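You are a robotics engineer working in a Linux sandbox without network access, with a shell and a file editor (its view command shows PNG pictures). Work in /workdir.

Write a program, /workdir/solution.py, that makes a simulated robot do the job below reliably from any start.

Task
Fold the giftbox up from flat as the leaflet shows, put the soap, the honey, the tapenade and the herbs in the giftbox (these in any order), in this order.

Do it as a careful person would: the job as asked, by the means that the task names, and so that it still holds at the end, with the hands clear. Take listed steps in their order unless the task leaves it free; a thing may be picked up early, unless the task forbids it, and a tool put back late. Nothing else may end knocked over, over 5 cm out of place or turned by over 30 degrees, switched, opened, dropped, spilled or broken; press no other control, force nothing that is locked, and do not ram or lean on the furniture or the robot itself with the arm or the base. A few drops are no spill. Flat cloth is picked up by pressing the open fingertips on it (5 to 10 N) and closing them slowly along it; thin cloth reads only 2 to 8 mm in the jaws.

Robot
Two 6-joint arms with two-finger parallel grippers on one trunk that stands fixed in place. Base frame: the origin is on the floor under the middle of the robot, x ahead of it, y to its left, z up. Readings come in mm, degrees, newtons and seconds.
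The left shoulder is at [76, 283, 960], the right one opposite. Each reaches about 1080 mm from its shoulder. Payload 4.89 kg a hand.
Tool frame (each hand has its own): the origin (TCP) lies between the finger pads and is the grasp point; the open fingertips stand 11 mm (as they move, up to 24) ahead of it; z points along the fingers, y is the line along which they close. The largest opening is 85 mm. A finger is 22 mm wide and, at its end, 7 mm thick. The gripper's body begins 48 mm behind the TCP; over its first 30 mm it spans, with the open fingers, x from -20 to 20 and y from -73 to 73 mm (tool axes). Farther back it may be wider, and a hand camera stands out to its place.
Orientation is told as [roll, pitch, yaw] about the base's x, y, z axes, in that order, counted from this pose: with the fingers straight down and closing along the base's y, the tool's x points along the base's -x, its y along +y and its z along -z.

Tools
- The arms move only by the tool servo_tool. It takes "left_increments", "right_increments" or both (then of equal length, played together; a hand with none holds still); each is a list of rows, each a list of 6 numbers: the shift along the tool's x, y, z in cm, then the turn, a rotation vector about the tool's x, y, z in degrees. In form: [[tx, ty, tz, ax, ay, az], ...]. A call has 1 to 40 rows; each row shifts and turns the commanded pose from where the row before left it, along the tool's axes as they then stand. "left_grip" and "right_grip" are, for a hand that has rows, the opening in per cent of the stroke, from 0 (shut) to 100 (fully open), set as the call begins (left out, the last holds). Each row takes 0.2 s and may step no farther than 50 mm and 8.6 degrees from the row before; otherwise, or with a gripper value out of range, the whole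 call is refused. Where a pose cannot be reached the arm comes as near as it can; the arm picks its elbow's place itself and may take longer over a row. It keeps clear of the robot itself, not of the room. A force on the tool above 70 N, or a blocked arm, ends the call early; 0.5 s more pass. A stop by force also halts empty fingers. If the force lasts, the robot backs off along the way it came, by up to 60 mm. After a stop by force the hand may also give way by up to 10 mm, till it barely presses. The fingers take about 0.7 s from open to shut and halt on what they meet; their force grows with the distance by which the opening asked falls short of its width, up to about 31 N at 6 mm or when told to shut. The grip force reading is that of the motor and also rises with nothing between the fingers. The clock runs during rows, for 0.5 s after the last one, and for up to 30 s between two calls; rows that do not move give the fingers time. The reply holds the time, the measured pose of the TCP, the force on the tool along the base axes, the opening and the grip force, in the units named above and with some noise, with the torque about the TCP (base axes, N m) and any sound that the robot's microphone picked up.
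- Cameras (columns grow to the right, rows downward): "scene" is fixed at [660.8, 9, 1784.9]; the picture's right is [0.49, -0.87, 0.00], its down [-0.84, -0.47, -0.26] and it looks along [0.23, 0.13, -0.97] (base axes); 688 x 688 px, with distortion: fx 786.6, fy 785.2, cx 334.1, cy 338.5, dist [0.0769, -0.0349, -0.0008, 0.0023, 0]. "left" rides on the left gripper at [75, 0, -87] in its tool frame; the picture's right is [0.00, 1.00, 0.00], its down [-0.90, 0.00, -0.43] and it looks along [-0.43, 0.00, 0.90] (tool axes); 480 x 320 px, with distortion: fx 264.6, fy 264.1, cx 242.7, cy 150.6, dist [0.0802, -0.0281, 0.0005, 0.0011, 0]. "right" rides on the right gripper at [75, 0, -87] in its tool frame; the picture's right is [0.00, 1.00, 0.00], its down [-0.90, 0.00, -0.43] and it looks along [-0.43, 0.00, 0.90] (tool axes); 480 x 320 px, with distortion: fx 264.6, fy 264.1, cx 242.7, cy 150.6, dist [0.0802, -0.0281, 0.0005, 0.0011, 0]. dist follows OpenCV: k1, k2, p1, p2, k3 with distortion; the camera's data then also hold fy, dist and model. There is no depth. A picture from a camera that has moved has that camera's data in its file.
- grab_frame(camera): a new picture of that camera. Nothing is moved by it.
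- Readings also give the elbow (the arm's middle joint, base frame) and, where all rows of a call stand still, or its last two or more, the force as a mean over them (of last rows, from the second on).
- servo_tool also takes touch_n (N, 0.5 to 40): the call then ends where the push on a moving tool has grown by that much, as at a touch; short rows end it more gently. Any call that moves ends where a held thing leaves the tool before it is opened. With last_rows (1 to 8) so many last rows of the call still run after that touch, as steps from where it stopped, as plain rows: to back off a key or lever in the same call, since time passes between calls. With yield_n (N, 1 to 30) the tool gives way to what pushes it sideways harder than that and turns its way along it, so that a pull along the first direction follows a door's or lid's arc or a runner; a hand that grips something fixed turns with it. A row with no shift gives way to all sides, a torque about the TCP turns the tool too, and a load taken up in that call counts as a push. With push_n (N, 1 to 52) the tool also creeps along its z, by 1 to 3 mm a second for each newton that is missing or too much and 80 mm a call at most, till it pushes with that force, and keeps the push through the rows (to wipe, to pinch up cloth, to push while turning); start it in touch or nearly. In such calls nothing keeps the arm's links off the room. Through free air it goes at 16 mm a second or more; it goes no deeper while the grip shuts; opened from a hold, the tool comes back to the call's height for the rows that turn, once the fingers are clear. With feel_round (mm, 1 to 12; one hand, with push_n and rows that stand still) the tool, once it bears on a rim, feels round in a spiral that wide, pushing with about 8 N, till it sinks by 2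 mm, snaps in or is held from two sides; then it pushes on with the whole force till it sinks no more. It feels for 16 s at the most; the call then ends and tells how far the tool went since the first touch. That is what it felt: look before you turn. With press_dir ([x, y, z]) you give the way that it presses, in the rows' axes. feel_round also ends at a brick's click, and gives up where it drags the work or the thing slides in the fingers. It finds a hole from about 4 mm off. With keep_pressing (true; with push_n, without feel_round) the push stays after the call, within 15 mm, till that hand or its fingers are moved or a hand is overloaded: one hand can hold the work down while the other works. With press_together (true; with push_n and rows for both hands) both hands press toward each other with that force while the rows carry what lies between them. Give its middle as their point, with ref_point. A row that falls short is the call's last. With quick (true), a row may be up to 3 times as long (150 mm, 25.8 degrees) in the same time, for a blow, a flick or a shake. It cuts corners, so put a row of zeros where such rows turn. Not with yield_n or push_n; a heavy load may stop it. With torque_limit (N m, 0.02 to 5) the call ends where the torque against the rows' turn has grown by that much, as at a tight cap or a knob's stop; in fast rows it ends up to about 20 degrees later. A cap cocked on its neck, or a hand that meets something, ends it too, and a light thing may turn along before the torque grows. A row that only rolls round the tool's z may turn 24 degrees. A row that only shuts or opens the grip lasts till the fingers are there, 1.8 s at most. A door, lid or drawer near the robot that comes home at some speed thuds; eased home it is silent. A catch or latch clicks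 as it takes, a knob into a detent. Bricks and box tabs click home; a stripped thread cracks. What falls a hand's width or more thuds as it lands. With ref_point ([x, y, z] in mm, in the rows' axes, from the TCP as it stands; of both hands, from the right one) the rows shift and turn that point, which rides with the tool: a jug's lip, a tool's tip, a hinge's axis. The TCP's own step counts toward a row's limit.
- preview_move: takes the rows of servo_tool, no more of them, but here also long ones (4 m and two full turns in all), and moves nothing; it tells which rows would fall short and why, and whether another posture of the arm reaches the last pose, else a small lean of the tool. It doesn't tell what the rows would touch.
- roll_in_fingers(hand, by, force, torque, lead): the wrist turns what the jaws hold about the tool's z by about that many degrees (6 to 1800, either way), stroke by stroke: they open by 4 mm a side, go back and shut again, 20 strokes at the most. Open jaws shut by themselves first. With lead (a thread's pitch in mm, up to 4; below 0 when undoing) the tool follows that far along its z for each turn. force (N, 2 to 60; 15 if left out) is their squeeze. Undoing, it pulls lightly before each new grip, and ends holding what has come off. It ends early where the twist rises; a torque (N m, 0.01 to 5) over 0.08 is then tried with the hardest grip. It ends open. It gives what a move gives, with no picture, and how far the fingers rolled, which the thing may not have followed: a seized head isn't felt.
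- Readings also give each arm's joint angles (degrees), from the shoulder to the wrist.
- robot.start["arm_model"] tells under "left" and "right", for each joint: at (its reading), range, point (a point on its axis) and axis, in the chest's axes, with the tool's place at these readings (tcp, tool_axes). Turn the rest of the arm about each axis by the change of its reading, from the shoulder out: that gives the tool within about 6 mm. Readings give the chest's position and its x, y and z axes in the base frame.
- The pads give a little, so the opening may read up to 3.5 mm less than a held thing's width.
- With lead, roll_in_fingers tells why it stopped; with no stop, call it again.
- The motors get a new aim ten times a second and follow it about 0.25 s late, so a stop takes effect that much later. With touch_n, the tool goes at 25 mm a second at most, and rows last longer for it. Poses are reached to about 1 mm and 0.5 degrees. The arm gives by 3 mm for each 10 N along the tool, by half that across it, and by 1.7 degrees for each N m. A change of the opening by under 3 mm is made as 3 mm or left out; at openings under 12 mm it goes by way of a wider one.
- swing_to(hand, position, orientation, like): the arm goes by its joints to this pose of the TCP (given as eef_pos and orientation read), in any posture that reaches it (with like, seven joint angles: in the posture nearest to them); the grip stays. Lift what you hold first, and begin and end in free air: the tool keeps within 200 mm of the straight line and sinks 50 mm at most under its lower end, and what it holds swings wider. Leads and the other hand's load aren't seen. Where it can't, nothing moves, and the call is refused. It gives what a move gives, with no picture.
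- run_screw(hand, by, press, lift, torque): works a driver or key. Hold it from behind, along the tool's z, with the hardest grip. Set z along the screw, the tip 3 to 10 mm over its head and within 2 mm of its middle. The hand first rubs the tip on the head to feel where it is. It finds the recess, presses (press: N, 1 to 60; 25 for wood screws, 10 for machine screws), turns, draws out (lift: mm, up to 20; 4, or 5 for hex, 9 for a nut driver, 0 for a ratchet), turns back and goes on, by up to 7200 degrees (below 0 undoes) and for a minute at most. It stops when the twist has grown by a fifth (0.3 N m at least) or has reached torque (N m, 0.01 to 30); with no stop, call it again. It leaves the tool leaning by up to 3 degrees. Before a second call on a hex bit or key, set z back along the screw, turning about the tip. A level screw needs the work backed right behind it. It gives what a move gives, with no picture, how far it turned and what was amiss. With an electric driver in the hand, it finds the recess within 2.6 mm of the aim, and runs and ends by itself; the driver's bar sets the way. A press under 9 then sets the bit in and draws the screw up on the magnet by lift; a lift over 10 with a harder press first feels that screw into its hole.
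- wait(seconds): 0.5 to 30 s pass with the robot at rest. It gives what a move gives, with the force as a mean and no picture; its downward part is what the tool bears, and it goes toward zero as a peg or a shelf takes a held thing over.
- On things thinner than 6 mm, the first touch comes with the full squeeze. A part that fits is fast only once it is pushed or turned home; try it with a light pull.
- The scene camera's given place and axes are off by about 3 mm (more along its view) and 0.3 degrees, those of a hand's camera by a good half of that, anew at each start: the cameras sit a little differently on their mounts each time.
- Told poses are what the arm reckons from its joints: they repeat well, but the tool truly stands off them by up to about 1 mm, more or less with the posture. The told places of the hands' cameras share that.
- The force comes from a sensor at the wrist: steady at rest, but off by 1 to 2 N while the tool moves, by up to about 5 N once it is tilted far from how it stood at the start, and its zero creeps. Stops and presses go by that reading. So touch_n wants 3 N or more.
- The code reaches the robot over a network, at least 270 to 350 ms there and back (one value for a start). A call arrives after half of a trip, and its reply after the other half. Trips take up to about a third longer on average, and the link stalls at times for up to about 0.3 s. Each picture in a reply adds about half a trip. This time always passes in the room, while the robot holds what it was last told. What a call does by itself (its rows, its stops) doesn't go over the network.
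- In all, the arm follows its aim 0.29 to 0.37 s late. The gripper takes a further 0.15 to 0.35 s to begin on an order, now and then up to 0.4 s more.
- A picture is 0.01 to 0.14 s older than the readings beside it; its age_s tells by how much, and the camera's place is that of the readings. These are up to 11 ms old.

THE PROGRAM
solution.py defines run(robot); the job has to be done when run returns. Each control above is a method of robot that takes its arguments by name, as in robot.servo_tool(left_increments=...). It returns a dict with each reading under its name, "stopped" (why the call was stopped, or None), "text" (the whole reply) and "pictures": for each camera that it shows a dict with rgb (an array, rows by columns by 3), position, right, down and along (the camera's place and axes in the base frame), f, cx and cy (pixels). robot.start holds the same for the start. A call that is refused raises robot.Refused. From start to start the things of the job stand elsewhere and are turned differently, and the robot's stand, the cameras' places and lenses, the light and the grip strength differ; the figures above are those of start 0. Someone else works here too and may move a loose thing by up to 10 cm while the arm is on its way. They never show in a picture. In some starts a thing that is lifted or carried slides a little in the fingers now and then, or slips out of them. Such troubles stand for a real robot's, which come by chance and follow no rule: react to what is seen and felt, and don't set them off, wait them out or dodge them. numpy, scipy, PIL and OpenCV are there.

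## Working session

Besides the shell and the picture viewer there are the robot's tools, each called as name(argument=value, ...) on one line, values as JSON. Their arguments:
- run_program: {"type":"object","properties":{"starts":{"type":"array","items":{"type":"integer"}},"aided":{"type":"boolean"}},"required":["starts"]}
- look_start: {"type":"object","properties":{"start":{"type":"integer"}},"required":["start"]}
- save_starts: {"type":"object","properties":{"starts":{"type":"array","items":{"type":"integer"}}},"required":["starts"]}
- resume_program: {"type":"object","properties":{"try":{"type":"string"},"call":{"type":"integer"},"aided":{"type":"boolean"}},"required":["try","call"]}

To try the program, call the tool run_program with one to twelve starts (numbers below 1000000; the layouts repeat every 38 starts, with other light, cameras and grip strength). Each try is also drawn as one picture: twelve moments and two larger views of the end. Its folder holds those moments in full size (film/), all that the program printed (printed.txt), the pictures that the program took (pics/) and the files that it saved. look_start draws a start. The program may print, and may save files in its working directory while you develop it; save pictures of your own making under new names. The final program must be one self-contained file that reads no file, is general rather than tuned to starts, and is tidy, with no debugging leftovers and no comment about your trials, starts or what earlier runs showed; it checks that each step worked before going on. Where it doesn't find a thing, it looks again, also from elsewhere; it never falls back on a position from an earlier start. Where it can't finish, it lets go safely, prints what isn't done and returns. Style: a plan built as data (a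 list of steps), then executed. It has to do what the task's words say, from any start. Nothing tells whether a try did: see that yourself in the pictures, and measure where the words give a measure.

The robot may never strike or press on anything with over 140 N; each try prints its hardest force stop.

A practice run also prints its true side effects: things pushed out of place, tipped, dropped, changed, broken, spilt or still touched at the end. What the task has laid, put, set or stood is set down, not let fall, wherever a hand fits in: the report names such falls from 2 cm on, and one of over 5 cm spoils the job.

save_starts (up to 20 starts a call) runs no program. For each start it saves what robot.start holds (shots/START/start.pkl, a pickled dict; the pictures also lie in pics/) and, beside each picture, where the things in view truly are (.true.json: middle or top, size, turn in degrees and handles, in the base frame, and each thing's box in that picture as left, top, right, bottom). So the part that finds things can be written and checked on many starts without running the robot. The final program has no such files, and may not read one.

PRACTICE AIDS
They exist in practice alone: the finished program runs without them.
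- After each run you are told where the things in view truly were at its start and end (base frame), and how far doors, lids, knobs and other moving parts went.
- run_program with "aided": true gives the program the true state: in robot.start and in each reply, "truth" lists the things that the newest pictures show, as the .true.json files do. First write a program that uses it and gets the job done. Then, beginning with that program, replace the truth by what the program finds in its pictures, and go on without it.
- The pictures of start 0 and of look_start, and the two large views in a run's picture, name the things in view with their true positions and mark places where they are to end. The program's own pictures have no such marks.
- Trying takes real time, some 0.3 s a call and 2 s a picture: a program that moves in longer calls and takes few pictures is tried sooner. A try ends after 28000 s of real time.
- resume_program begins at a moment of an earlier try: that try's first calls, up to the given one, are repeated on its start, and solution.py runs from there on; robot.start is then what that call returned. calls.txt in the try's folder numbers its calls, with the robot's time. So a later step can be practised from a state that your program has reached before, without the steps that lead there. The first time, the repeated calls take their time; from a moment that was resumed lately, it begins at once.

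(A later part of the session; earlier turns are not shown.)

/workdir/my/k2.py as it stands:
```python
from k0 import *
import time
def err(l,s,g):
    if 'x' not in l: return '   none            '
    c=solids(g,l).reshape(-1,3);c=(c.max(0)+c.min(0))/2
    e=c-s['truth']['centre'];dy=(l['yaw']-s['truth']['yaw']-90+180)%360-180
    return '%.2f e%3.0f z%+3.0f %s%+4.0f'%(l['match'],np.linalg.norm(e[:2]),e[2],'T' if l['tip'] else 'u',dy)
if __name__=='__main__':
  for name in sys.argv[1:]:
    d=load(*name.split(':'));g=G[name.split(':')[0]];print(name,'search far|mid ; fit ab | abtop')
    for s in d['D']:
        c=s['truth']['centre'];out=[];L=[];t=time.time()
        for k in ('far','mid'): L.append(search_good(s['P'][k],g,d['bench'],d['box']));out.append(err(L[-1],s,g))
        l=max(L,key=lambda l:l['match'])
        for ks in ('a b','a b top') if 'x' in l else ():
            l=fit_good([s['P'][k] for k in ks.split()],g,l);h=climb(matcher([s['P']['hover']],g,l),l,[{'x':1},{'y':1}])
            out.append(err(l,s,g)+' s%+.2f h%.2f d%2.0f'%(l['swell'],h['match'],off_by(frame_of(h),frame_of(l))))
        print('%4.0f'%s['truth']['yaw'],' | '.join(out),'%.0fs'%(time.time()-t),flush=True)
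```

```bash
cd /workdir && cat src/a_base.py
```

```text
"""Fold the giftbox up from flat, then put the soap, the honey, the tapenade and the herbs in it.

Lengths are in mm and angles in degrees. In the box's own frame, x runs across the box away from
the robot, y along it to the left, and z up from the table. The blank is folded at the table's
front edge, where a finger can get under the panels that overhang it.
"""
from copy import copy
from dataclasses import dataclass
from itertools import chain

import cv2
import numpy as np
from scipy.optimize import least_squares
from scipy.spatial.transform import Rotation

LEFT, RIGHT = 1, -1
FAR, NEAR = 1, -1
HAND = {LEFT: "left", RIGHT: "right"}
X, Y, Z = np.eye(3)
UPRIGHT = np.eye(3)
FINGERS_DOWN = np.diag([-1.0, 1.0, -1.0])
SHUT_TIP = 23.8                      # the shut fingertips stand this far ahead of the TCP
WIDE_OPEN = 85.0
HAND_CAMERA = np.array([75.0, 0.0, -87.0])
WOOD = np.log(np.float32([205, 140, 100]))   # about how the table top looks


class Trouble(Exception):
    """A step did not go as planned."""


# ---------------------------------------------------------------- geometry

def vec(*values):
    return np.array(values, float)


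def cos(angle):
    return np.cos(np.radians(angle))


def sin(angle):
    return np.sin(np.radians(angle))


def rot(axis, angle):
    return Rotation.from_rotvec(axis * np.radians(angle)).as_matrix()


def tip_at(opening):
    """The middle between the fingertips, in the tool's frame."""
    return vec(0, 0, np.interp(opening, [20, 40, 60, 85], [SHUT_TIP, 22.4, 18.8, 11.9]))


class Frame:
    """A place on the table and a turn about the vertical."""

    def __init__(self, origin, yaw):
        self.origin, self.yaw, self.axes = vec(*origin), yaw, rot(Z, yaw)

    def point(self, local):
        return self.origin + np.asarray(local, float) @ self.axes.T

    def local(self, point):
        return (point - self.origin) @ self.axes

    def pose(self, local, lean=UPRIGHT, tip=(0, 0, SHUT_TIP)):
        """The TCP pose that brings the tool's point `tip` to `local`, with the hand so leant."""
        axes = self.axes @ lean @ FINGERS_DOWN
        return self.point(local) - axes @ vec(*tip), axes

    def toward(self, other, share):
        return Frame(self.origin + share * (other.origin - self.origin),
                     self.yaw + share * (other.yaw - self.yaw))

    def grid(self, xs, ys):
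        x, y = np.meshgrid(xs, ys)
        return self.point(np.stack([x, y, np.zeros_like(x)], -1))


# ---------------------------------------------------------------- the arms

class Arms:
    """Moves one hand at a time through absolute poses, and keeps the latest readings."""

    def __init__(self, robot):
        self.robot = robot
        self.readings = dict(robot.start)
        self.aim = {side: self.pose(side) for side in HAND}
        self.mounts = {}             # how far each camera sits off its told place
        self.woods = {}              # the table's colour in each camera
        self.grips = dict.fromkeys(HAND, WIDE_OPEN)   # the openings last asked for
        self.clicks = 0              # heard since last reset

    def pose(self, side):
        turn = Rotation.from_euler("xyz", self.readings[HAND[side] + "_orientation"], degrees=True)
        return vec(*self.readings[HAND[side] + "_eef_pos"]), turn.as_matrix() @ FINGERS_DOWN

    def force(self, side):
        return vec(*self.readings[HAND[side] + "_force"])

    def opening(self, side):
        return self.readings[HAND[side] + "_grip_width"]

    def look(self, camera):
        picture = Picture(self.robot.grab_frame(camera=camera)["pictures"][camera], self.woods.get(camera, WOOD))
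        return picture.remounted(self.mounts.get(camera, np.zeros(6)))

    def move(self, side, poses, grip=None, step=45.0, rest=0, touch=None):
        """Go through the poses. Tells how it ended: "there", "touch" or "slip"."""
        path = [self.aim[side]]
        for place, axes in poses:
            start, start_axes = path[-1]
            turn = Rotation.from_matrix(start_axes.T @ axes).as_rotvec()
            rows = max(np.linalg.norm(place - start) / step, np.degrees(np.linalg.norm(turn)) / 8, 1)
            for share in np.linspace(0, 1, int(np.ceil(rows)) + 1)[1:]:
                path.append((start + share * (place - start),
                             start_axes @ Rotation.from_rotvec(share * turn).as_matrix()))
        path += path[-1:] * rest
        for first in range(0, len(path) - 1, 40):
            end = self._play(side, path[first:first + 41], grip, touch)
            if end != "there":
                return end
        return "there"

    def shift(self, side, by, **how):
        place, axes = self.aim[side]
        return self.move(side, [(place + by, axes)], **how)

    def grip(self, side, opening):
        return self.move(side, [self.aim[side]], grip=opening, rest=5)

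    def _play(self, side, path, grip, touch):
        rows = [[*(axes.T @ (to - at) / 10).tolist(),
                 *Rotation.from_matrix(axes.T @ to_axes).as_rotvec(degrees=True).tolist()]
                for (at, axes), (to, to_axes) in zip(path, path[1:])]
        order = {HAND[side] + "_increments": rows}
        if grip is not None:
            self.grips[side] = grip
            order[HAND[side] + "_grip"] = float(np.clip(100 * grip / WIDE_OPEN, 0, 100))
        if touch:
            order["touch_n"] = touch
        reply = self.robot.servo_tool(**order)
        self.readings.update(reply)
        self.clicks += sum(line.count("click") for line in reply["text"].splitlines() if line.startswith("heard"))
        if reply["stopped"]:
            return self._stopped(side, path, reply["stopped"])
        return self._arrived(side, *path[-1], in_reach="out of reach" not in reply["text"])

    def _arrived(self, side, place, axes, in_reach):
        """A hand that bears on nothing shows where the robot truly aims it."""
        self.aim[side] = self.pose(side)
        miss, force = self.pose(side)[0] - place, np.linalg.norm(self.force(side))
        if np.linalg.norm(miss) > 15 + 0.7 * force:
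            raise Trouble(f"the {HAND[side]} hand fell short of its aim")
        if in_reach:
            self.aim[side] = place + (0.7 if force < 2.5 else 0) * miss, axes
        return "there"

    def _stopped(self, side, path, why):
        """Any stop but a touch relaxes both arms, so the other hand has to press anew."""
        if "row's line" in why:
            self.aim[side] = nearest_on(path, self.pose(side)[0])
            return "touch"
        pressing, self.aim = self.aim[-side], {each: self.pose(each) for each in HAND}
        if "left the tool" not in why:
            raise Trouble(why)
        if np.linalg.norm(pressing[0] - self.aim[-side][0]) > 2:
            self.move(-side, [pressing], rest=1)
        return "slip"


def nearest_on(path, place):
    """The pose on a path that lies nearest to a place."""
    poses = []
    for (start, _), (end, axes) in zip(path, path[1:]):
        way = end - start
        poses.append((start + way * np.clip((place - start) @ way / max(way @ way, 1e-9), 0, 1), axes))
    return min(poses, key=lambda pose: np.linalg.norm(pose[0] - place))


def view_pose(frame, distance, tilt, roll):
    """The pose from which a hand's camera sees the frame's origin clear of the fingers."""
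    sight = vec(-sin(13), 0, cos(13))
    return frame.pose((0, 0, 0), rot(Y, -tilt) @ rot(Z, roll), HAND_CAMERA + distance * sight)


# ---------------------------------------------------------------- pictures

class Picture:
    """A camera's picture with its geometry. Colours are logarithms, counted from the table's wood."""

    def __init__(self, data, wood=WOOD):
        self.log = np.log(cv2.GaussianBlur(np.asarray(data["rgb"], np.float32), (0, 0), 0.6) + 10) - wood
        self.red = self.log[..., 0] - self.log[..., 1]
        self.yellow = self.log[..., 1] - self.log[..., 2]
        self.card = self.yellow - self.red
        self.eye = vec(*data["position"])
        self.axes = np.array([data["right"], data["down"], data["along"]], float)
        self.focal = vec(data["f"], data.get("fy", data["f"]))
        self.centre = vec(data["cx"], data["cy"])
        self.dist = vec(*data.get("dist", [0] * 5))

    def remounted(self, error):
        """The same picture, with the camera shifted and turned along its own axes."""
        other = copy(self)
        other.eye = self.eye + error[:3] @ self.axes
        other.axes = Rotation.from_rotvec(error[3:], degrees=True).as_matrix() @ self.axes
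        return other

    def project(self, points):
        seen = (points - self.eye) @ self.axes.T
        depth = np.maximum(seen[..., 2], 1.0)
        x, y = seen[..., 0] / depth, seen[..., 1] / depth
        k1, k2, p1, p2, k3 = self.dist
        r = np.minimum(x * x + y * y, 2.0)
        gain = 1 + r * (k1 + r * (k2 + r * k3))
        bent = np.stack([x * gain + 2 * p1 * x * y + p2 * (r + 2 * x * x),
                         y * gain + 2 * p2 * x * y + p1 * (r + 2 * y * y)], -1)
        return self.centre + self.focal * np.clip(bent, -5, 5)

    def cast(self, points, height):
        """Where the lines of sight through the points meet a level plane."""
        return self.eye + (points - self.eye) * (height - self.eye[2]) / (points[..., 2:] - self.eye[2])


def sample(image, pixels):
    """The image's values at a table of pixels; NaN outside it."""
    if not pixels.size:
        return np.zeros(pixels.shape[:2])
    pixels = pixels.astype(np.float32)
    return cv2.remap(image, pixels[..., 0], pixels[..., 1], cv2.INTER_LINEAR,
                     borderMode=cv2.BORDER_CONSTANT, borderValue=(np.nan,) * 4)


def table_colour(pictures, frame):
    """The colour of the table top beside and behind a place."""
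    spots = np.vstack([frame.grid(np.linspace(0, 130, 14), [-240, -220, 220, 240]),
                       frame.grid(np.linspace(125, 170, 14), np.arange(-150, 151, 50))])
    return np.nanmedian([sample(picture.log, picture.project(spots)) for picture in pictures], (0, 1, 2))


def find_table_edge(picture, near, reach, step):
    """The straight step from the dark floor to the light table top, as a frame on it, or None."""
    light = picture.log @ np.float32([1, 1, -1])
    xs, ys = np.arange(-reach, reach, step), np.arange(-330, 331, 6.0)
    best, edge = 0.08, None
    for turn in np.arange(-4, 4.01, 0.1) * step:
        frame = Frame(near.origin, near.yaw + turn)
        top = sample(light, picture.project(frame.grid(xs, ys)))
        rise = np.minimum(top[:, 6:-2] - top[:, 2:-6], top[:, 8:] - top[:, :-8])
        score = np.nansum(0.4 * np.tanh(rise / 0.4), 0) / np.maximum(np.isfinite(rise).sum(0), 50)
        if score.max() > best:
            best, edge = score.max(), Frame(frame.point((xs[score.argmax() + 4], 0, 0)), frame.yaw)
    return edge
```

```bash
cd /workdir && cat src/b_box.py; cat src/dev.py; cat src/build.py
```

```text
# ---------------------------------------------------------------- the giftbox and how it is seen

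CARD = 1.6                           # thickness
HALF_WIDTH, HALF_LENGTH = 61.0, 90.8  # from the middle of the base to its creases
EAR_CREASE = 88.5
WALL_HEIGHT = 44.0
WALL_TOP = 4.8
LONG_WALLS = [("wall", NEAR), ("wall", FAR)]
CREASES = (LONG_WALLS
           + [("ear", face, end) for face in (NEAR, FAR) for end in HAND]
           + [(part, end) for end in HAND for part in ("outer", "top", "inner")])
LEANING = 76.0                       # a long wall that nothing holds springs back to this angle
LOOSE = {"x": 8.0, "y": 8.0, "yaw": 3.0}    # how far the box may lie off its known place
RAISED, LOCKED = (41, 1, 1), (90, 86, 94)   # angles of an end's outer, top and inner creases


def outline_of(*corners):
    """Points every few mm along a polygon."""
    corners = np.array(corners, float)
    return np.vstack([np.linspace(a, b, max(int(np.linalg.norm(b - a) / 4), 1), endpoint=False)
                      for a, b in zip(corners, np.roll(corners, -1, 0))])


def strip(half_width, start, end):
    return outline_of((-half_width, start), (half_width, start), (half_width, end), (-half_width, end))


BASE_PANEL = strip(HALF_WIDTH, -HALF_LENGTH, HALF_LENGTH)
WALL_PANEL = strip(EAR_CREASE, 0, WALL_HEIGHT)
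EAR_PANEL = outline_of((0, 2), (0, 42.5), (32.5, 40.5), (57.8, 26.5), (57.8, 6), (53.5, 2))
END_PANELS = (("outer", WALL_HEIGHT, strip(62, 0, WALL_HEIGHT)),
              ("top", WALL_TOP, strip(60, 0, WALL_TOP)),
              ("inner", WALL_HEIGHT, outline_of((-59, 0), (59, 0), (56, 44), (-56, 44))))


def frame_of(box):
    """A box is a dict of its place ("x", "y", "z", "yaw") and of the angles of its CREASES."""
    return Frame((box["x"], box["y"], box["z"]), box["yaw"])


def placed(box, frame):
    return {**box, **dict(zip("xyz", frame.origin)), "yaw": frame.yaw}


def turned_round(box):
    """The same box, told from its other side."""
    mirrored = {name: box[(name[0], *(-sign for sign in name[1:]))] for name in CREASES}
    return {**box, **mirrored, "yaw": box["yaw"] % 360 - 180}


def is_locked(box, end):
    return box["outer", end] == LOCKED[0]


def wall_axes(box, face):
    """Up a long wall, and square to it into the box."""
    angle = box["wall", face]
    return vec(face * cos(angle), 0, sin(angle)), vec(-face * sin(angle), 0, cos(angle))


def card_faces(box, eye):
    """The outlines of those faces of the box's panels that are turned to the eye."""
    middle = Z * CARD / 2
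    panels = [(middle, X, Y, BASE_PANEL)]
    for face in (NEAR, FAR):
        up, inward = wall_axes(box, face)
        crease = middle + face * HALF_WIDTH * X
        panels.append((crease, Y, up, WALL_PANEL))
        for end in HAND:
            angle = box["ear", face, end]
            panels.append((crease + end * EAR_CREASE * Y, cos(angle) * end * Y + sin(angle) * inward,
                           up, EAR_PANEL))
    for end in HAND:
        crease, angle = middle + end * HALF_LENGTH * Y, 0
        for part, length, shape in END_PANELS:
            angle += box[part, end]
            along = vec(0, end * cos(angle), sin(angle))
            panels.append((crease, X, along, shape))
            crease = crease + length * along
    frame, faces = frame_of(box), []
    for origin, u, v, shape in panels:
        normal = np.cross(u, v)
        skin = origin + normal * np.sign(normal @ (frame.local(eye) - origin)) * CARD / 2
        faces.append(frame.point(skin + shape[:, :1] * u + shape[:, 1:] * v))
    return faces


def filled(size, polygons):
    mask = np.zeros(size, np.float32)
    for polygon in polygons:
        cv2.fillPoly(mask, [np.round(polygon * 8).astype(np.int32)], 1.0, shift=3)
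    return mask


def silhouette(picture, box):
    """Which outline points lie on the box's silhouette, with their pixels and outward normals."""
    polygons = [picture.project(face) for face in card_faces(box, picture.eye)]
    normals = []
    for polygon in polygons:
        normal = (np.roll(polygon, -1, 0) - np.roll(polygon, 1, 0))[:, ::-1] * (1, -1)
        normal *= np.sign(np.sum(normal * (polygon - polygon.mean(0))))
        normals.append(normal / (np.linalg.norm(normal, axis=1, keepdims=True) + 1e-9))
    pixels, normals = np.vstack(polygons), np.vstack(normals)
    cover = across(filled(picture.card.shape, polygons), pixels, normals, vec(-3, 2, 5))
    index = np.flatnonzero((cover[:, 0] > 0.9) & (cover[:, 1] < 0.3) & (cover[:, 2] < 0.1))
    return index, pixels[index], normals[index]


def across(image, pixels, normals, offsets):
    return sample(image, pixels[:, None] + offsets[:, None] * normals[:, None])


def edge_evidence(pictures, box):
    """For each point of the silhouette, from 0 to 1: whether yellow card ends there."""
    evidence = [[0.0]]
    for picture in pictures:
        _, pixels, normals = silhouette(picture, box)
        inside, outside = across(picture.card, pixels, normals, vec(-3, 3)).T
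        evidence.append(np.clip(np.nan_to_num(inside - outside) / 0.3, 0, 1))
    return np.concatenate(evidence)


def search_box(picture, box, radius, turns, heights, cell):
    """The place near the given one at which the box's silhouette covers the yellow card best."""
    half = int(235 / cell)
    steps = np.arange(-half - int(radius / cell), half + int(radius / cell) + 1) * cell
    card = np.clip(picture.card - np.percentile(picture.card, 45), 0, 0.7).astype(np.float32)
    best, found = -np.inf, box
    for height in heights:
        centre = picture.cast(frame_of(box).origin, height)
        top = np.nan_to_num(sample(card, picture.project(Frame(centre, 0).grid(steps, steps))))
        for turn in turns:
            trial = placed(box, Frame(centre, box["yaw"] + turn))
            inside = filled((2 * half + 1,) * 2, [(picture.cast(face, height) - centre)[:, :2] / cell + half
                                                  for face in card_faces(trial, picture.eye)])
            band = np.ones((2 * round(18 / cell) + 1,) * 2, np.uint8)
            ring, rim = cv2.dilate(inside, band) - inside, inside - 0.7 * cv2.erode(inside, band)
            match = cv2.matchTemplate(top, rim / rim.sum() - ring / ring.sum(), cv2.TM_CCORR)
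            _, score, _, (column, row) = cv2.minMaxLoc(match)
            if score > best:
                place = centre + vec(steps[column + half], steps[row + half], 0)
                best, found = score, placed(box, Frame(place, trial["yaw"]))
    return found


def edge_marks(picture, box, reach):
    """Where the card truly ends, within `reach` pixels of each point of the silhouette."""
    offsets = np.arange(-reach - 1.5, reach + 4.6, 0.25)
    index, pixels, normals = silhouette(picture, box)
    profile = across(picture.card, pixels, normals, offsets)
    drop = np.nan_to_num(profile[:, :-24] - np.maximum(profile[:, 12:-12], profile[:, 24:]))
    at = drop.argmax(1)
    clear = (drop.max(1) > 0.12) & (at > 0) & (at < drop.shape[1] - 1)
    return index[clear], (pixels + offsets[at + 6, None] * normals)[clear], normals[clear]


def fit_edges(model, spread):
    """The corrections, each about as large as its spread, that lay a model on the card's edges.

    The model turns corrections into pictures and a box.
    """
    def misses(values, marks):
        pictures, box = model(values)
        parts = [values / spread]
        for picture, (index, targets, normals) in zip(pictures, marks):
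            pixels = picture.project(np.vstack(card_faces(box, picture.eye))[index])
            parts.append(np.sum((pixels - targets) * normals, 1) / 3)
        return np.concatenate(parts)

    values = np.zeros(len(spread))
    for reach in (9, 5, 3):
        pictures, box = model(values)
        marks = [edge_marks(picture, box, reach) for picture in pictures]
        values = least_squares(misses, values, x_scale=spread, loss="cauchy", f_scale=reach / 7,
                               max_nfev=8, args=(marks,)).x
    return values


def corrected(box, names, values):
    return {**box, **{name: box[name] + value for name, value in zip(names, values)}}


def fit_box(pictures, box, free):
    """Refine the box. `free` tells which of its values may be off, and how far."""
    return corrected(box, free, fit_edges(lambda values: (pictures, corrected(box, free, values)),
                                          vec(*free.values())))


def fit_mount(pictures, box):
    """How a camera sits off its told place, from pictures of the box taken from all round."""
    def model(values):
        return ([picture.remounted(values[:6]) for picture in pictures],
                corrected(box, ("x", "y", "yaw"), values[6:]))

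    return fit_edges(model, vec(1.5, 1.5, 2.5, 0.2, 0.2, 0.2, 8, 8, 3))[:6]


def settle(pictures, box):
    """Refine the box's place, and the angles of those creases that spring back."""
    springy = [("outer", end) for end in HAND if not is_locked(box, end)]
    if len(springy) == 2:
        springy += LONG_WALLS
        box = {**box, **{wall: min(box[wall], LEANING) for wall in LONG_WALLS}}
    return fit_box(pictures, fit_box(pictures, box, LOOSE),
                   {**LOOSE, **{name: 3.0 for name in springy if box[name] > 10}})


def likeliest(pictures, box, changes):
    """The box, as it is or with one of the changes, that the pictures bear out best."""
    def support(trial):
        return np.sum(edge_evidence(pictures, trial) - 0.75)

    best = settle(pictures, box)
    for start in (box, best) if changes else ():
        changed = max(({**start, **change} for change in changes), key=support)
        best = max(best, settle(pictures, changed), key=support)
    return best



# ---- dev wrapper
import builtins,pickle,traceback
np.set_printoptions(precision=1,suppress=True,linewidth=200)
def print(*a):
    with open('log.txt','a') as f: builtins.print(*a,file=f)
class Spy:
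    def __init__(s,r): s.r=r;s.start=r.start;s.Refused=r.Refused;s.n=N0;s.T={};s.H={};s.fresh=set();s.t=0;s.take(r.start)
    def take(s,o):
        t=o.get('truth') or []
        if isinstance(t,dict): t=t.get('things',t)
        for x in t: s.T[x['name']]=x;s.fresh.add(x['name'])
        return o
    def grab_frame(s,**k): 
        s.n+=1;o=s.take(s.r.grab_frame(**k));s.H[s.n]=dict(s.T);pickle.dump(s.H,open('truth.pkl','wb'));return o
    def __getattr__(s,n):
        def f(**k): s.n+=1;return getattr(s.r,n)(**k)
        return f
    def servo_tool(s,**k):
        s.n+=1;o=s.r.servo_tool(**k);h='left' if 'left_increments' in k else 'right';g='left' if h=='right' else 'right';s.t=o['t']
        extra=[l for l in o['text'].splitlines() if not l.startswith(('t:','left_','right_','chest','left joints','right joints','stopped in row','stops so far'))]
        st=(o['stopped'] or '');st='touch' if "row's line" in st else st.replace('; the commanded pose is now the measured one','')
        print(' .%d'%s.n,h[0],vec(*o[h+'_eef_pos']),'F',vec(*o[h+'_force']),'w',o[h+'_grip_width'],'oF',o[g+'_force'][2],st,*(['%s=%.0f'%(short(x['name']),x['now']) for x in sorted(o.get('truth') or [],key=lambda x:x['name']) if x.get('now',0)>45 and 'ear' not in x['name']] if ROLL else []))
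        q=np.delete(o[h+'_joint angles'],2);m=np.minimum(q-[-170,-95,2,-66,-170,-175],[170,112,164,273,170,175]-q)
        if m.min()<38: print('  JOINT',s.n,h[0],m.argmin()+1,q[m.argmin()])
        if extra: print('  TEXT',s.n,extra)
        return s.take(o)
def short(n): return ''.join(w[0] for w in n.split()[1:]).upper()
def report(job,tag,box=None):
    b=box or job.box;s=job.arms.robot;out=[tag,frame_of(b).origin,'%.1f'%b['yaw'],' '.join('%s%+d=%.0f'%(n[0][0],n[1],b[n]) for n in CREASES if b[n] and n[0] in('wall','outer'))]
    if 'giftbox' in s.T:
        g=s.T['giftbox'];out+=['ERR',frame_of(b).origin-g['centre']+Z,'%.1f'%(b['yaw']-(g['yaw']%180-90))]
        if not box: out+=[' '.join('%s=%.0f'%(short(n),t['now']) for n,t in sorted(s.T.items()) if abs(t.get('now',0))>3 and n in s.fresh)]
    s.fresh=set();print(*out)
_ev=edge_evidence;LAST={'e':np.zeros(1),'b':None}
def edge_evidence(p,b): LAST.update(e=_ev(p,b),b=b);return LAST['e']
_survey=survey
def survey(job,side,*a):
    try: _survey(job,side,*a)
    finally: report(job,'  SURVEY%s q%.2f'%(HAND[side][0],LAST['e'].mean()))
_pin=check_pinned
def check_pinned(job,*a):
    try: _pin(job,*a)
    finally: report(job,'  PIN q%.2f'%LAST['e'].mean(),LAST['b'])
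ROLL=[]
_roll=roll_end
def roll_end(*a):
    ROLL.append(1)
    try: return _roll(*a)
    finally: ROLL.clear()
def wrap(i,st):
    def act(job,*a):
        s=job.arms.robot;print('STEP',i,st.name,'call',s.n,'t',s.t)
        d={k:((v.origin.tolist(),float(v.yaw)) if isinstance(v,Frame) else v) for k,v in vars(job).items() if k!='arms'}
        d['_cams']=[{k:v.tolist() for k,v in m.items()} for m in (job.arms.mounts,job.arms.woods)];d['hold']=None;d['lifted']=set()
        pickle.dump((i,s.n,d),open('state%d.pkl'%s.n,'wb'))
        try:
            st.action(job,*a)
            if 'calib' in st.name: report(job,'  CALIB %s'%np.array2string(job.arms.mounts[HAND[a[0]]],precision=2))
            if i==1: print('  BENCH',job.bench.origin,job.bench.yaw)
        except Exception as e: print('  TROUBLE',repr(e) if isinstance(e,Trouble) else traceback.format_exc());raise
    return Step(st.name,act,st.arguments,st.needed_later)
_fit_good=fit_good
def fit_good(p,g,n):
    l=_fit_good(p,g,n);t=SPY[0].T.get(g.name)
    print('  FIT%d'%len(p),g.name,frame_of(l).origin,'yaw %.0f tip %d m %.2f'%(l['yaw'],l['tip'],l['match']),*(['ERR',frame_of(l).origin-(*t['centre'][:2],t['foot_top_z'][0]),t['yaw']%180-90,t['tilt']] if t else []))
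    return l
_si=shows_inside
def shows_inside(p,g,b):
    print('  INSIDE',*('%.2f'%_si(p,x,b) for x in GOODS))
    return _si(p,g,b)
_wb=watch_box
def watch_box(job,side):
    try: return _wb(job,side)
    finally: report(job,'  WATCH q%.2f'%LAST['e'].mean(),LAST['b'])
PLAN=[wrap(i,s) for i,s in enumerate(PLAN)]
PLAN=PLAN[FROM:TO] if TO>0 else [s for i,s in enumerate(PLAN) if i>=FROM and not 4<i<16]
SPY=[]
_Job=Job
def Job(robot):
    j=_Job(robot)
    for k,v in (pickle.loads(STATE)[2] if STATE else {}).items(): setattr(j,k,Frame(*v) if isinstance(v,tuple) else v)
    if hasattr(j,'_cams'): j.arms.mounts={k:np.array(v) for k,v in j._cams[0].items()};j.arms.woods={k:np.float32(v) for k,v in j._cams[1].items()}
    return j
if 'run' in globals(): _run=run
else:
    def _run(robot):
        j=Job(robot)
        try:
            for s in PLAN: s.action(j,*s.arguments)
        except Exception: pass
def run(robot): SPY.append(Spy(robot));_run(SPY[0])
import sys,glob,pickle,os
# build.py final | dev [try call [to]]   (EXP=file appends an experiment)
src=''.join(open(f).read() for f in sorted(glob.glob('/workdir/src/?_*.py')))
if sys.argv[1]=='dev':
    st,fr,n=None,0,0;to=int(sys.argv[4]) if len(sys.argv)>4 else 99
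    if len(sys.argv)>3 and sys.argv[2]!='-':
        st=open('/workdir/runs/%s/state%s.pkl'%(sys.argv[2],sys.argv[3]),'rb').read();fr,n,_=pickle.loads(st)
    src+='\nFROM,TO,N0,STATE=%d,%d,%d,%r\n'%(fr,to,n,st)+open('/workdir/src/dev.py').read()
    if os.environ.get('EXP'): src+=open(os.environ['EXP']).read()
open('/workdir/solution.py','w').write(src)
compile(src,'solution.py','exec')
open('/workdir/my/sol.py','w').write(''.join(open(f).read() for f in sorted(glob.glob('/workdir/src/?_*.py'))))
```

View /workdir/runs/064_start4009/film.png

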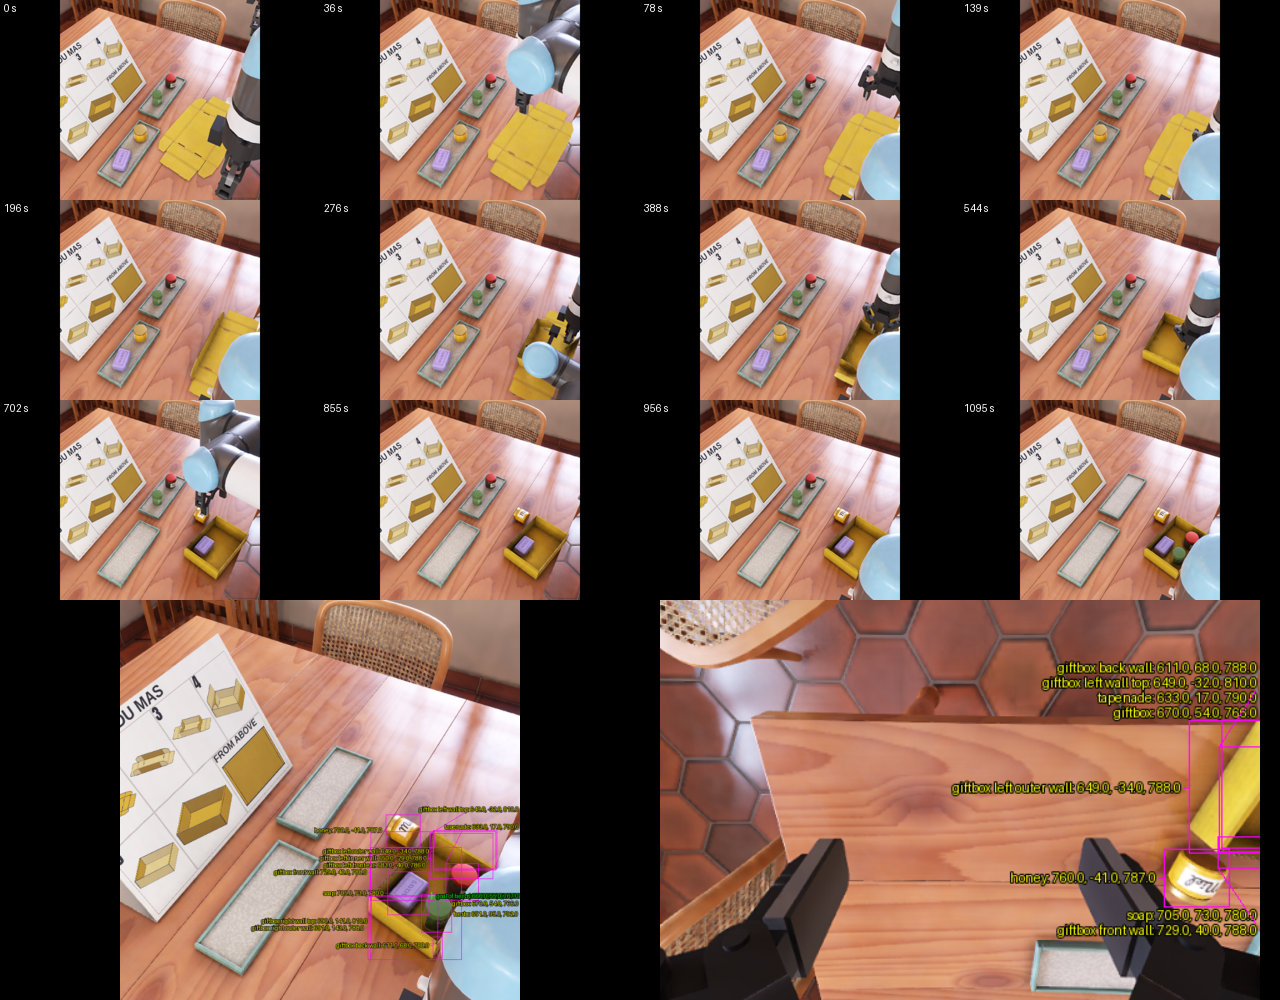

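```bash
cd /workdir/runs/064_start4009 && awk 'NR>=262 && NR<=340' calls.txt | cut -c1-200; ls pics | tr '\n' ' ' | sed 's/[0-9]*_[a-z]*.json//g' | cut -c1-2500
```

```text
262 608.0 s grab_frame
263 610.7 s servo_tool
264 611.1 s grab_frame
265 613.2 s servo_tool
266 613.6 s grab_frame
267 615.9 s servo_tool
268 616.2 s grab_frame
269 619.1 s servo_tool
270 622.4 s servo_tool
271 625.2 s servo_tool
272 626.9 s servo_tool
273 629.5 s servo_tool
274 632.5 s servo_tool
275 635.8 s servo_tool
276 639.0 s servo_tool
277 639.5 s grab_frame
278 641.7 s servo_tool
279 642.0 s grab_frame
280 644.5 s servo_tool
281 644.9 s grab_frame
282 648.3 s servo_tool
283 650.9 s servo_tool
284 651.3 s grab_frame
285 654.8 s servo_tool
286 657.3 s servo_tool
287 657.6 s grab_frame
288 660.9 s servo_tool
289 663.1 s servo_tool
290 663.5 s grab_frame
291 666.4 s servo_tool
292 666.8 s grab_frame
293 670.4 s servo_tool
294 670.8 s grab_frame
295 673.6 s servo_tool
296 676.9 s servo_tool
297 677.2 s grab_frame
298 680.1 s servo_tool
299 683.6 s servo_tool
300 683.9 s grab_frame
301 686.8 s servo_tool
302 690.0 s servo_tool
303 690.4 s grab_frame
304 693.2 s servo_tool
305 697.0 s servo_tool
306 697.4 s grab_frame
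307 699.8 s servo_tool
308 700.1 s grab_frame
309 702.4 s servo_tool
310 702.7 s grab_frame
311 704.6 s servo_tool
312 705.0 s grab_frame
313 708.0 s servo_tool
314 711.3 s servo_tool
315 711.6 s grab_frame
316 713.8 s servo_tool
317 714.2 s grab_frame
318 716.6 s servo_tool
319 717.0 s grab_frame
320 720.4 s servo_tool
321 723.1 s servo_tool
322 723.5 s grab_frame
323 727.0 s servo_tool
324 729.5 s servo_tool
325 729.8 s grab_frame
326 733.2 s servo_tool
327 735.5 s servo_tool
328 735.9 s grab_frame
329 738.9 s servo_tool
330 739.3 s grab_frame
331 742.9 s servo_tool
332 743.2 s grab_frame
333 746.1 s servo_tool
334 749.4 s servo_tool
335 749.7 s grab_frame
336 752.6 s servo_tool
337 755.9 s servo_tool
338 756.3 s grab_frame
339 759.1 s servo_tool
340 762.4 s servo_tool
 000_left.png  000_right.png  000_scene.png  003_left.png  006_left.png  008_left.png  011_left.png  021_left.png  024_left.png  026_left.png  029_left.png  039_left.png  042_left.png  044_left.png  047_left.png  049_left.png  052_left.png  056_right.png  058_right.png  061_right.png  063_right.png  073_right.png  082_right.png  084_right.png  096_right.png  098_right.png  107_right.png  116_right.png  118_right.png  125_left.png  137_right.png  139_right.png  148_right.png  159_left.png  161_left.png  168_right.png  178_left.png  180_left.png  188_left.png  197_right.png  199_right.png  207_left.png  225_right.png  227_right.png  239_right.png  261_left.png  263_left.png  276_right.png  278_right.png  281_left.png  283_left.png  285_left.png  287_left.png  295_right.png  301_left.png  303_left.png  305_left.png  308_left.png  310_left.png  312_left.png  314_left.png  323_left.png  326_left.png  328_left.png  331_right.png  334_left.png  337_right.png  339_scene.png  341_left.png  344_left.png  347_right.png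  350_right.png  353_left.png  355_left.png  358_left.png  360_left.png  363_left.png  365_left.png  367_left.png  370_right.png  373_left.png  376_right.png  378_scene.png  380_left.png  383_left.png  386_right.png  389_right.png  392_left.png  394_left.png  396_left.png  398_left.png  402_left.png  404_left.png  406_left.png  409_right.png  412_left.png  415_right.png  417_scene.png  419_left.png  422_left.png  425_right.png  428_right.png  431_left.png  433_left.png  435_left.png  437_left.png  441_left.png  443_left.png  445_left.png  448_right.png  451_left.png  454_right.png  456_scene.png  458_left.png  461_left.png  464_right.png  467_right.png  470_left.png  472_left.png  474_left.png  476_left.png  479_left.png  482_left.png  484_left.png  487_right.png  490_left.png  493_right.png  495_scene.png  497_left.png  500_left.png  503_right.png  506_right.png  509_left.png  511_left.png  513_left.png  515_left.png  518_right.png  520_right.png  522_right.png  525_right.png  532_left.png  538_right.png  540_right.png  542_right.png  544_right.png  546_right.png  548_right.png  550_right.png  558_left.png  564_right.png  566_right.png  568_right.png 
```

```bash
cd /workdir && sed -n 1,175p src/d_fold.py; cat my/k0.py; cat my/k2.sh
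```

```text
# ---------------------------------------------------------------- the job's state and common moves

WORK_AREA = vec(780, 0, 760)         # the middle of the space that is searched for the blank
WORK_INSET = 34.0                    # while it is folded, the box's middle lies this far behind the table's edge
WORK_Y = 50.0                        # and this far to the left
PRESS = vec(-0.15, 0, -1)            # aimed this way, the springy arm pushes straight down


class Job:
    """The robot and what it knows so far."""

    def __init__(self, robot):
        self.arms = Arms(robot)
        self.box = None
        self.bench = None            # where the box is folded
        self.hold = None             # the good that a hand holds
        self.lifted = set()          # the goods that a hand has held

    @property
    def frame(self):
        return frame_of(self.box)


def expect(condition, complaint):
    if not condition:
        raise Trouble(complaint)


def nearer_hand(thing):
    return LEFT if thing["y"] > 0 else RIGHT


def park(job, *sides):
    """Take the hands up and out to their own sides, one after the other."""
    for side in sides:
        place, axes = job.arms.aim[side]
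        rest = vec(580, WORK_Y + side * 350, 1000)
        if np.linalg.norm(place - rest) > 10:
            stretch = max(place[0] - 870, 0) / 4      # a far-stretched arm draws back as it rises
            risen = vec(place[0] - stretch, place[1], max(place[2], 910))
            job.arms.move(side, [(risen, axes), (rest, FINGERS_DOWN)])


def view(job, side, frame, distance, tilt, roll=0):
    job.arms.move(side, [view_pose(frame, distance, tilt, roll)], grip=WIDE_OPEN, rest=1)
    return job.arms.look(HAND[side])


def overviews(job):
    """Pictures of the whole work area, from one place after another."""
    park(job, RIGHT, LEFT)
    yield job.arms.look("scene")
    for side in HAND:
        for tilt in (0, 20):
            job.arms.move(side, [(vec(700, WORK_Y + side * 90, 1130), rot(Y, -tilt) @ FINGERS_DOWN)],
                          grip=WIDE_OPEN, rest=1)
            picture = job.arms.look(HAND[side])
            park(job, side)
            yield picture


def spot_box(pictures, box, heights):
    """Search the pictures for the box, until one shows it clearly."""
    for picture in pictures:
        found = search_box(picture, box, 400, np.arange(-90, 90, 6), heights, 6)
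        near = heights if len(heights) == 1 else found["z"] + np.arange(-30, 31, 10)
        found = search_box(picture, found, 20, np.arange(-6, 7, 2), near, 3)
        found = fit_box([picture], found, LOOSE)
        if edge_evidence([picture], found).mean() > 0.75:
            return found
    raise Trouble("the giftbox is not to be seen")


def survey(job, side, changes=()):
    """Look at the box and update it. The changes list other states that some creases may be in."""
    for _ in range(3):
        place, box = job.frame.origin, job.box
        lean = np.clip((place[0] - 690) / 6, 0, 22)
        pictures = [view(job, side, Frame(place + side * aside * Y, 0), 370, lean + tilt)
                    for aside, tilt in ((-75, 14), (75, -6))]
        if edge_evidence(pictures, box).mean() < 0.7:
            box = search_box(pictures[1], box, 120, np.arange(-36, 37, 2), [box["z"]], 3)
        if not job.bench:
            box = fit_box(pictures, box, {**LOOSE, "z": 10.0})
        box = likeliest(pictures, box, changes)
        seen = edge_evidence(pictures, box).mean() > 0.7
        job.box = box if seen else spot_box(overviews(job), job.box, [job.box["z"]])
        if seen and np.linalg.norm(job.frame.origin - place) < 30:
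            return
    raise Trouble("the giftbox is not to be seen clearly")


def press(job, side, depth, push):
    """Feel down by up to `depth`, then press on by `push`. Tells the TCP's height at the touch."""
    expect(job.arms.shift(side, -depth * Z, step=2, touch=4) == "touch", "the finger met nothing")
    height = job.arms.pose(side)[0][2]
    job.arms.shift(side, push * PRESS, rest=2)
    return height


def feel_to(job, side, *poses):
    expect(job.arms.move(side, poses, step=5, touch=6) == "there", "something is in the way")


def check_pinned(job, side, springy=()):
    """See with the free hand that the pinned box lies about as thought, and how its springy creases stand."""
    frame = job.frame
    picture = view(job, side, Frame(frame.point((0, side * 140, 0)), frame.yaw), 330, -13)
    box = fit_box([picture], fit_box([picture], job.box, LOOSE), {**LOOSE, **dict.fromkeys(springy, 6.0)})
    off = off_by(frame_of(box), frame)
    expect(edge_evidence([picture], box).mean() > 0.55 and off < 22, "the giftbox has moved")
    job.box = box if off > 9 else placed(box, frame)


def pin(job, side, spot, lean, tip):
    """Press the base on the table with one hand."""
    frame, spot = job.frame, vec(*spot, 0)
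    park(job, -side)
    job.arms.move(side, [frame.pose(spot + height * Z, lean, tip) for height in (130, 60)], grip=0)
    feel_to(job, side, frame.pose(spot + 7 * Z, lean, tip))
    press(job, side, 12, 9)
    check_pinned(job, -side)


def pin_for_end(job, end):
    pin(job, -end, (0, -end * 30), rot(X, end * 35) @ rot(Z, -end * 90), (-11, 0, SHUT_TIP))


def against(frame, point, normal, lean, gap=CARD / 2):
    """The shut fingertips touch the plane through the point, from the side of its normal."""
    corners = vec(*[(x, y, 0) for x in (-11, 11) for y in (-7, 7)]) @ (lean @ FINGERS_DOWN).T
    return frame.pose(point + (gap + (corners @ normal).max()) * normal, lean)


def off_by(frame, goal, reach=160):
    """How far those parts of the box that lie within reach of its middle are from where they should be."""
    return np.linalg.norm((frame.origin - goal.origin)[:2]) + reach * abs(sin(frame.yaw - goal.yaw))


def drag_flat(job, goal):
    """Drag the flat blank with two fingertips. It turns only while it slides, hence the detour."""
    start, side, tip = job.frame, nearer_hand(job.box), tip_at(80)
    park(job, -side)
    job.arms.move(side, [start.pose(height * Z, tip=tip) for height in (110, 40)], grip=80)
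    feel_to(job, side, start.pose(10 * Z, tip=tip))
    height = press(job, side, 20, 4) - tip[2] - CARD
    start = Frame((*start.origin[:2], job.arms.aim[side][0][2] - tip[2]), start.yaw)
    end = Frame((*goal.origin[:2], start.origin[2]), goal.yaw)
    way = end.origin - start.origin
    detour = np.clip(4 * abs(end.yaw - start.yaw) - np.linalg.norm(way) / 2, 0, 70) * side * Y
    job.arms.move(side, [Frame(start.origin + 1.05 * share * way + sin(180 * share) * detour,
                               start.yaw + 1.15 * share * (end.yaw - start.yaw)).pose(0 * Z, tip=tip)
                         for share in np.linspace(0.1, 1, 10)], rest=1)
    job.arms.shift(side, 120 * Z)
    job.box = {**placed(job.box, goal), "z": height}
    survey(job, side)


def lead_by_wall(job, face, goal):
    """Take a standing long wall in the fingers and lead the box over the table."""
    start, lean, wall = job.frame, rot(Z, 90), vec(face * HALF_WIDTH, 0, 15.5)
    end = Frame((*goal.origin[:2], start.origin[2]), goal.yaw)
    park(job, LEFT)
    job.arms.move(RIGHT, [start.pose(wall + vec(4 * face, 0, height), lean) for height in (110, 42)], grip=44)
    feel_to(job, RIGHT, start.pose(wall, lean))
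    job.arms.grip(RIGHT, 0)
    held = 0.8 < job.arms.opening(RIGHT) < 5
    if held:
        swerve = -abs(end.yaw - start.yaw) / 7 * X   # keeps the turning flaps off the trays
        way = [(start.toward(end, share).pose(wall, lean), share) for share in np.linspace(0, 1, 25)]
        job.arms.move(RIGHT, [(place + sin(180 * share) * swerve, axes) for (place, axes), share in way], rest=2)
    place, axes = job.arms.pose(RIGHT)
    job.arms.grip(RIGHT, 44)
    job.arms.shift(RIGHT, 110 * Z)
    expect(held, "the fingers missed the wall")
import pickle,cv2,numpy as np,importlib,sys
import sol
from sol import *
np.set_printoptions(precision=2,suppress=True,linewidth=200)
G={g.name:g for g in GOODS}
def load(name,run='059_start1336'):
    d=pickle.load(open(f'/workdir/runs/{run}/data_{name}.pkl','rb'))
    for s in d['D']:
        s['P']={}
        for k,p in s['pics'].items():
            p['rgb']=cv2.imdecode(np.frombuffer(p['png'],np.uint8),1)
            s['P'][k]=Picture(p,np.float32(d['woods'][p['cam']])).remounted(np.array(d['mounts'][p['cam']]))
    d['bench']=Frame(*d['bench'])
    return d
export OMP_NUM_THREADS=1
(python3 k2.py tapenade herbs:058_start1336 > k2_t.txt &  python3 k2.py herbs honey > k2_h.txt; wait); cat k2_t.txt k2_h.txt
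```

```bash
cd /workdir && cat > my/m1.py <<'E'
import sys,cv2,numpy as np
run=sys.argv[1];out=sys.argv[2];names=sys.argv[3:]
import glob
ims=[]
for n in names:
    f=glob.glob(f'/workdir/runs/{run}/pics/{int(n):03d}_*.png')[0]
    im=cv2.imread(f);im=cv2.resize(im,(480,320))
    cv2.putText(im,f.split('/')[-1],(5,20),0,0.6,(255,255,255),2);ims.append(im)
while len(ims)%3: ims.append(ims[0]*0)
cv2.imwrite('/workdir/my/'+out,np.vstack([np.hstack(ims[i:i+3]) for i in range(0,len(ims),3)]))
E
python3 my/m1.py 064_start4009 n1.png 314 323 326 328 331 334 337 339 353 358 363 365 367 402 404; cat runs/064_start4009/pics/328_left.json; cat my/k2.py
```

```text
{"position": [714.4, 214.8, 1076.8], "right": [-0.0007, 1.0, 0.001], "down": [0.6791, -0.0002, 0.734], "along": [0.734, 0.0012, -0.6791], "f": 264.6, "cx": 242.7, "cy": 150.6, "fy": 264.1, "dist": [0.0802, -0.0281, 0.0005, 0.0011, 0], "model": "radial", "age_s": 0.102}from k0 import *
import time
def err(l,s,g):
    if 'x' not in l: return '   none            '
    c=solids(g,l).reshape(-1,3);c=(c.max(0)+c.min(0))/2
    e=c-s['truth']['centre'];dy=(l['yaw']-s['truth']['yaw']-90+180)%360-180
    return '%.2f e%3.0f z%+3.0f %s%+4.0f'%(l['match'],np.linalg.norm(e[:2]),e[2],'T' if l['tip'] else 'u',dy)
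if __name__=='__main__':
  for name in sys.argv[1:]:
    d=load(*name.split(':'));g=G[name.split(':')[0]];print(name,'search far|mid ; fit ab | abtop')
    for s in d['D']:
        c=s['truth']['centre'];out=[];L=[];t=time.time()
        for k in ('far','mid'): L.append(search_good(s['P'][k],g,d['bench'],d['box']));out.append(err(L[-1],s,g))
        l=max(L,key=lambda l:l['match'])
        for ks in ('a b','a b top') if 'x' in l else ():
            l=fit_good([s['P'][k] for k in ks.split()],g,l);h=climb(matcher([s['P']['hover']],g,l),l,[{'x':1},{'y':1}])
            out.append(err(l,s,g)+' s%+.2f h%.2f d%2.0f'%(l['swell'],h['match'],off_by(frame_of(h),frame_of(l))))
        print('%4.0f'%s['truth']['yaw'],' | '.join(out),'%.0fs'%(time.time()-t),flush=True)
```

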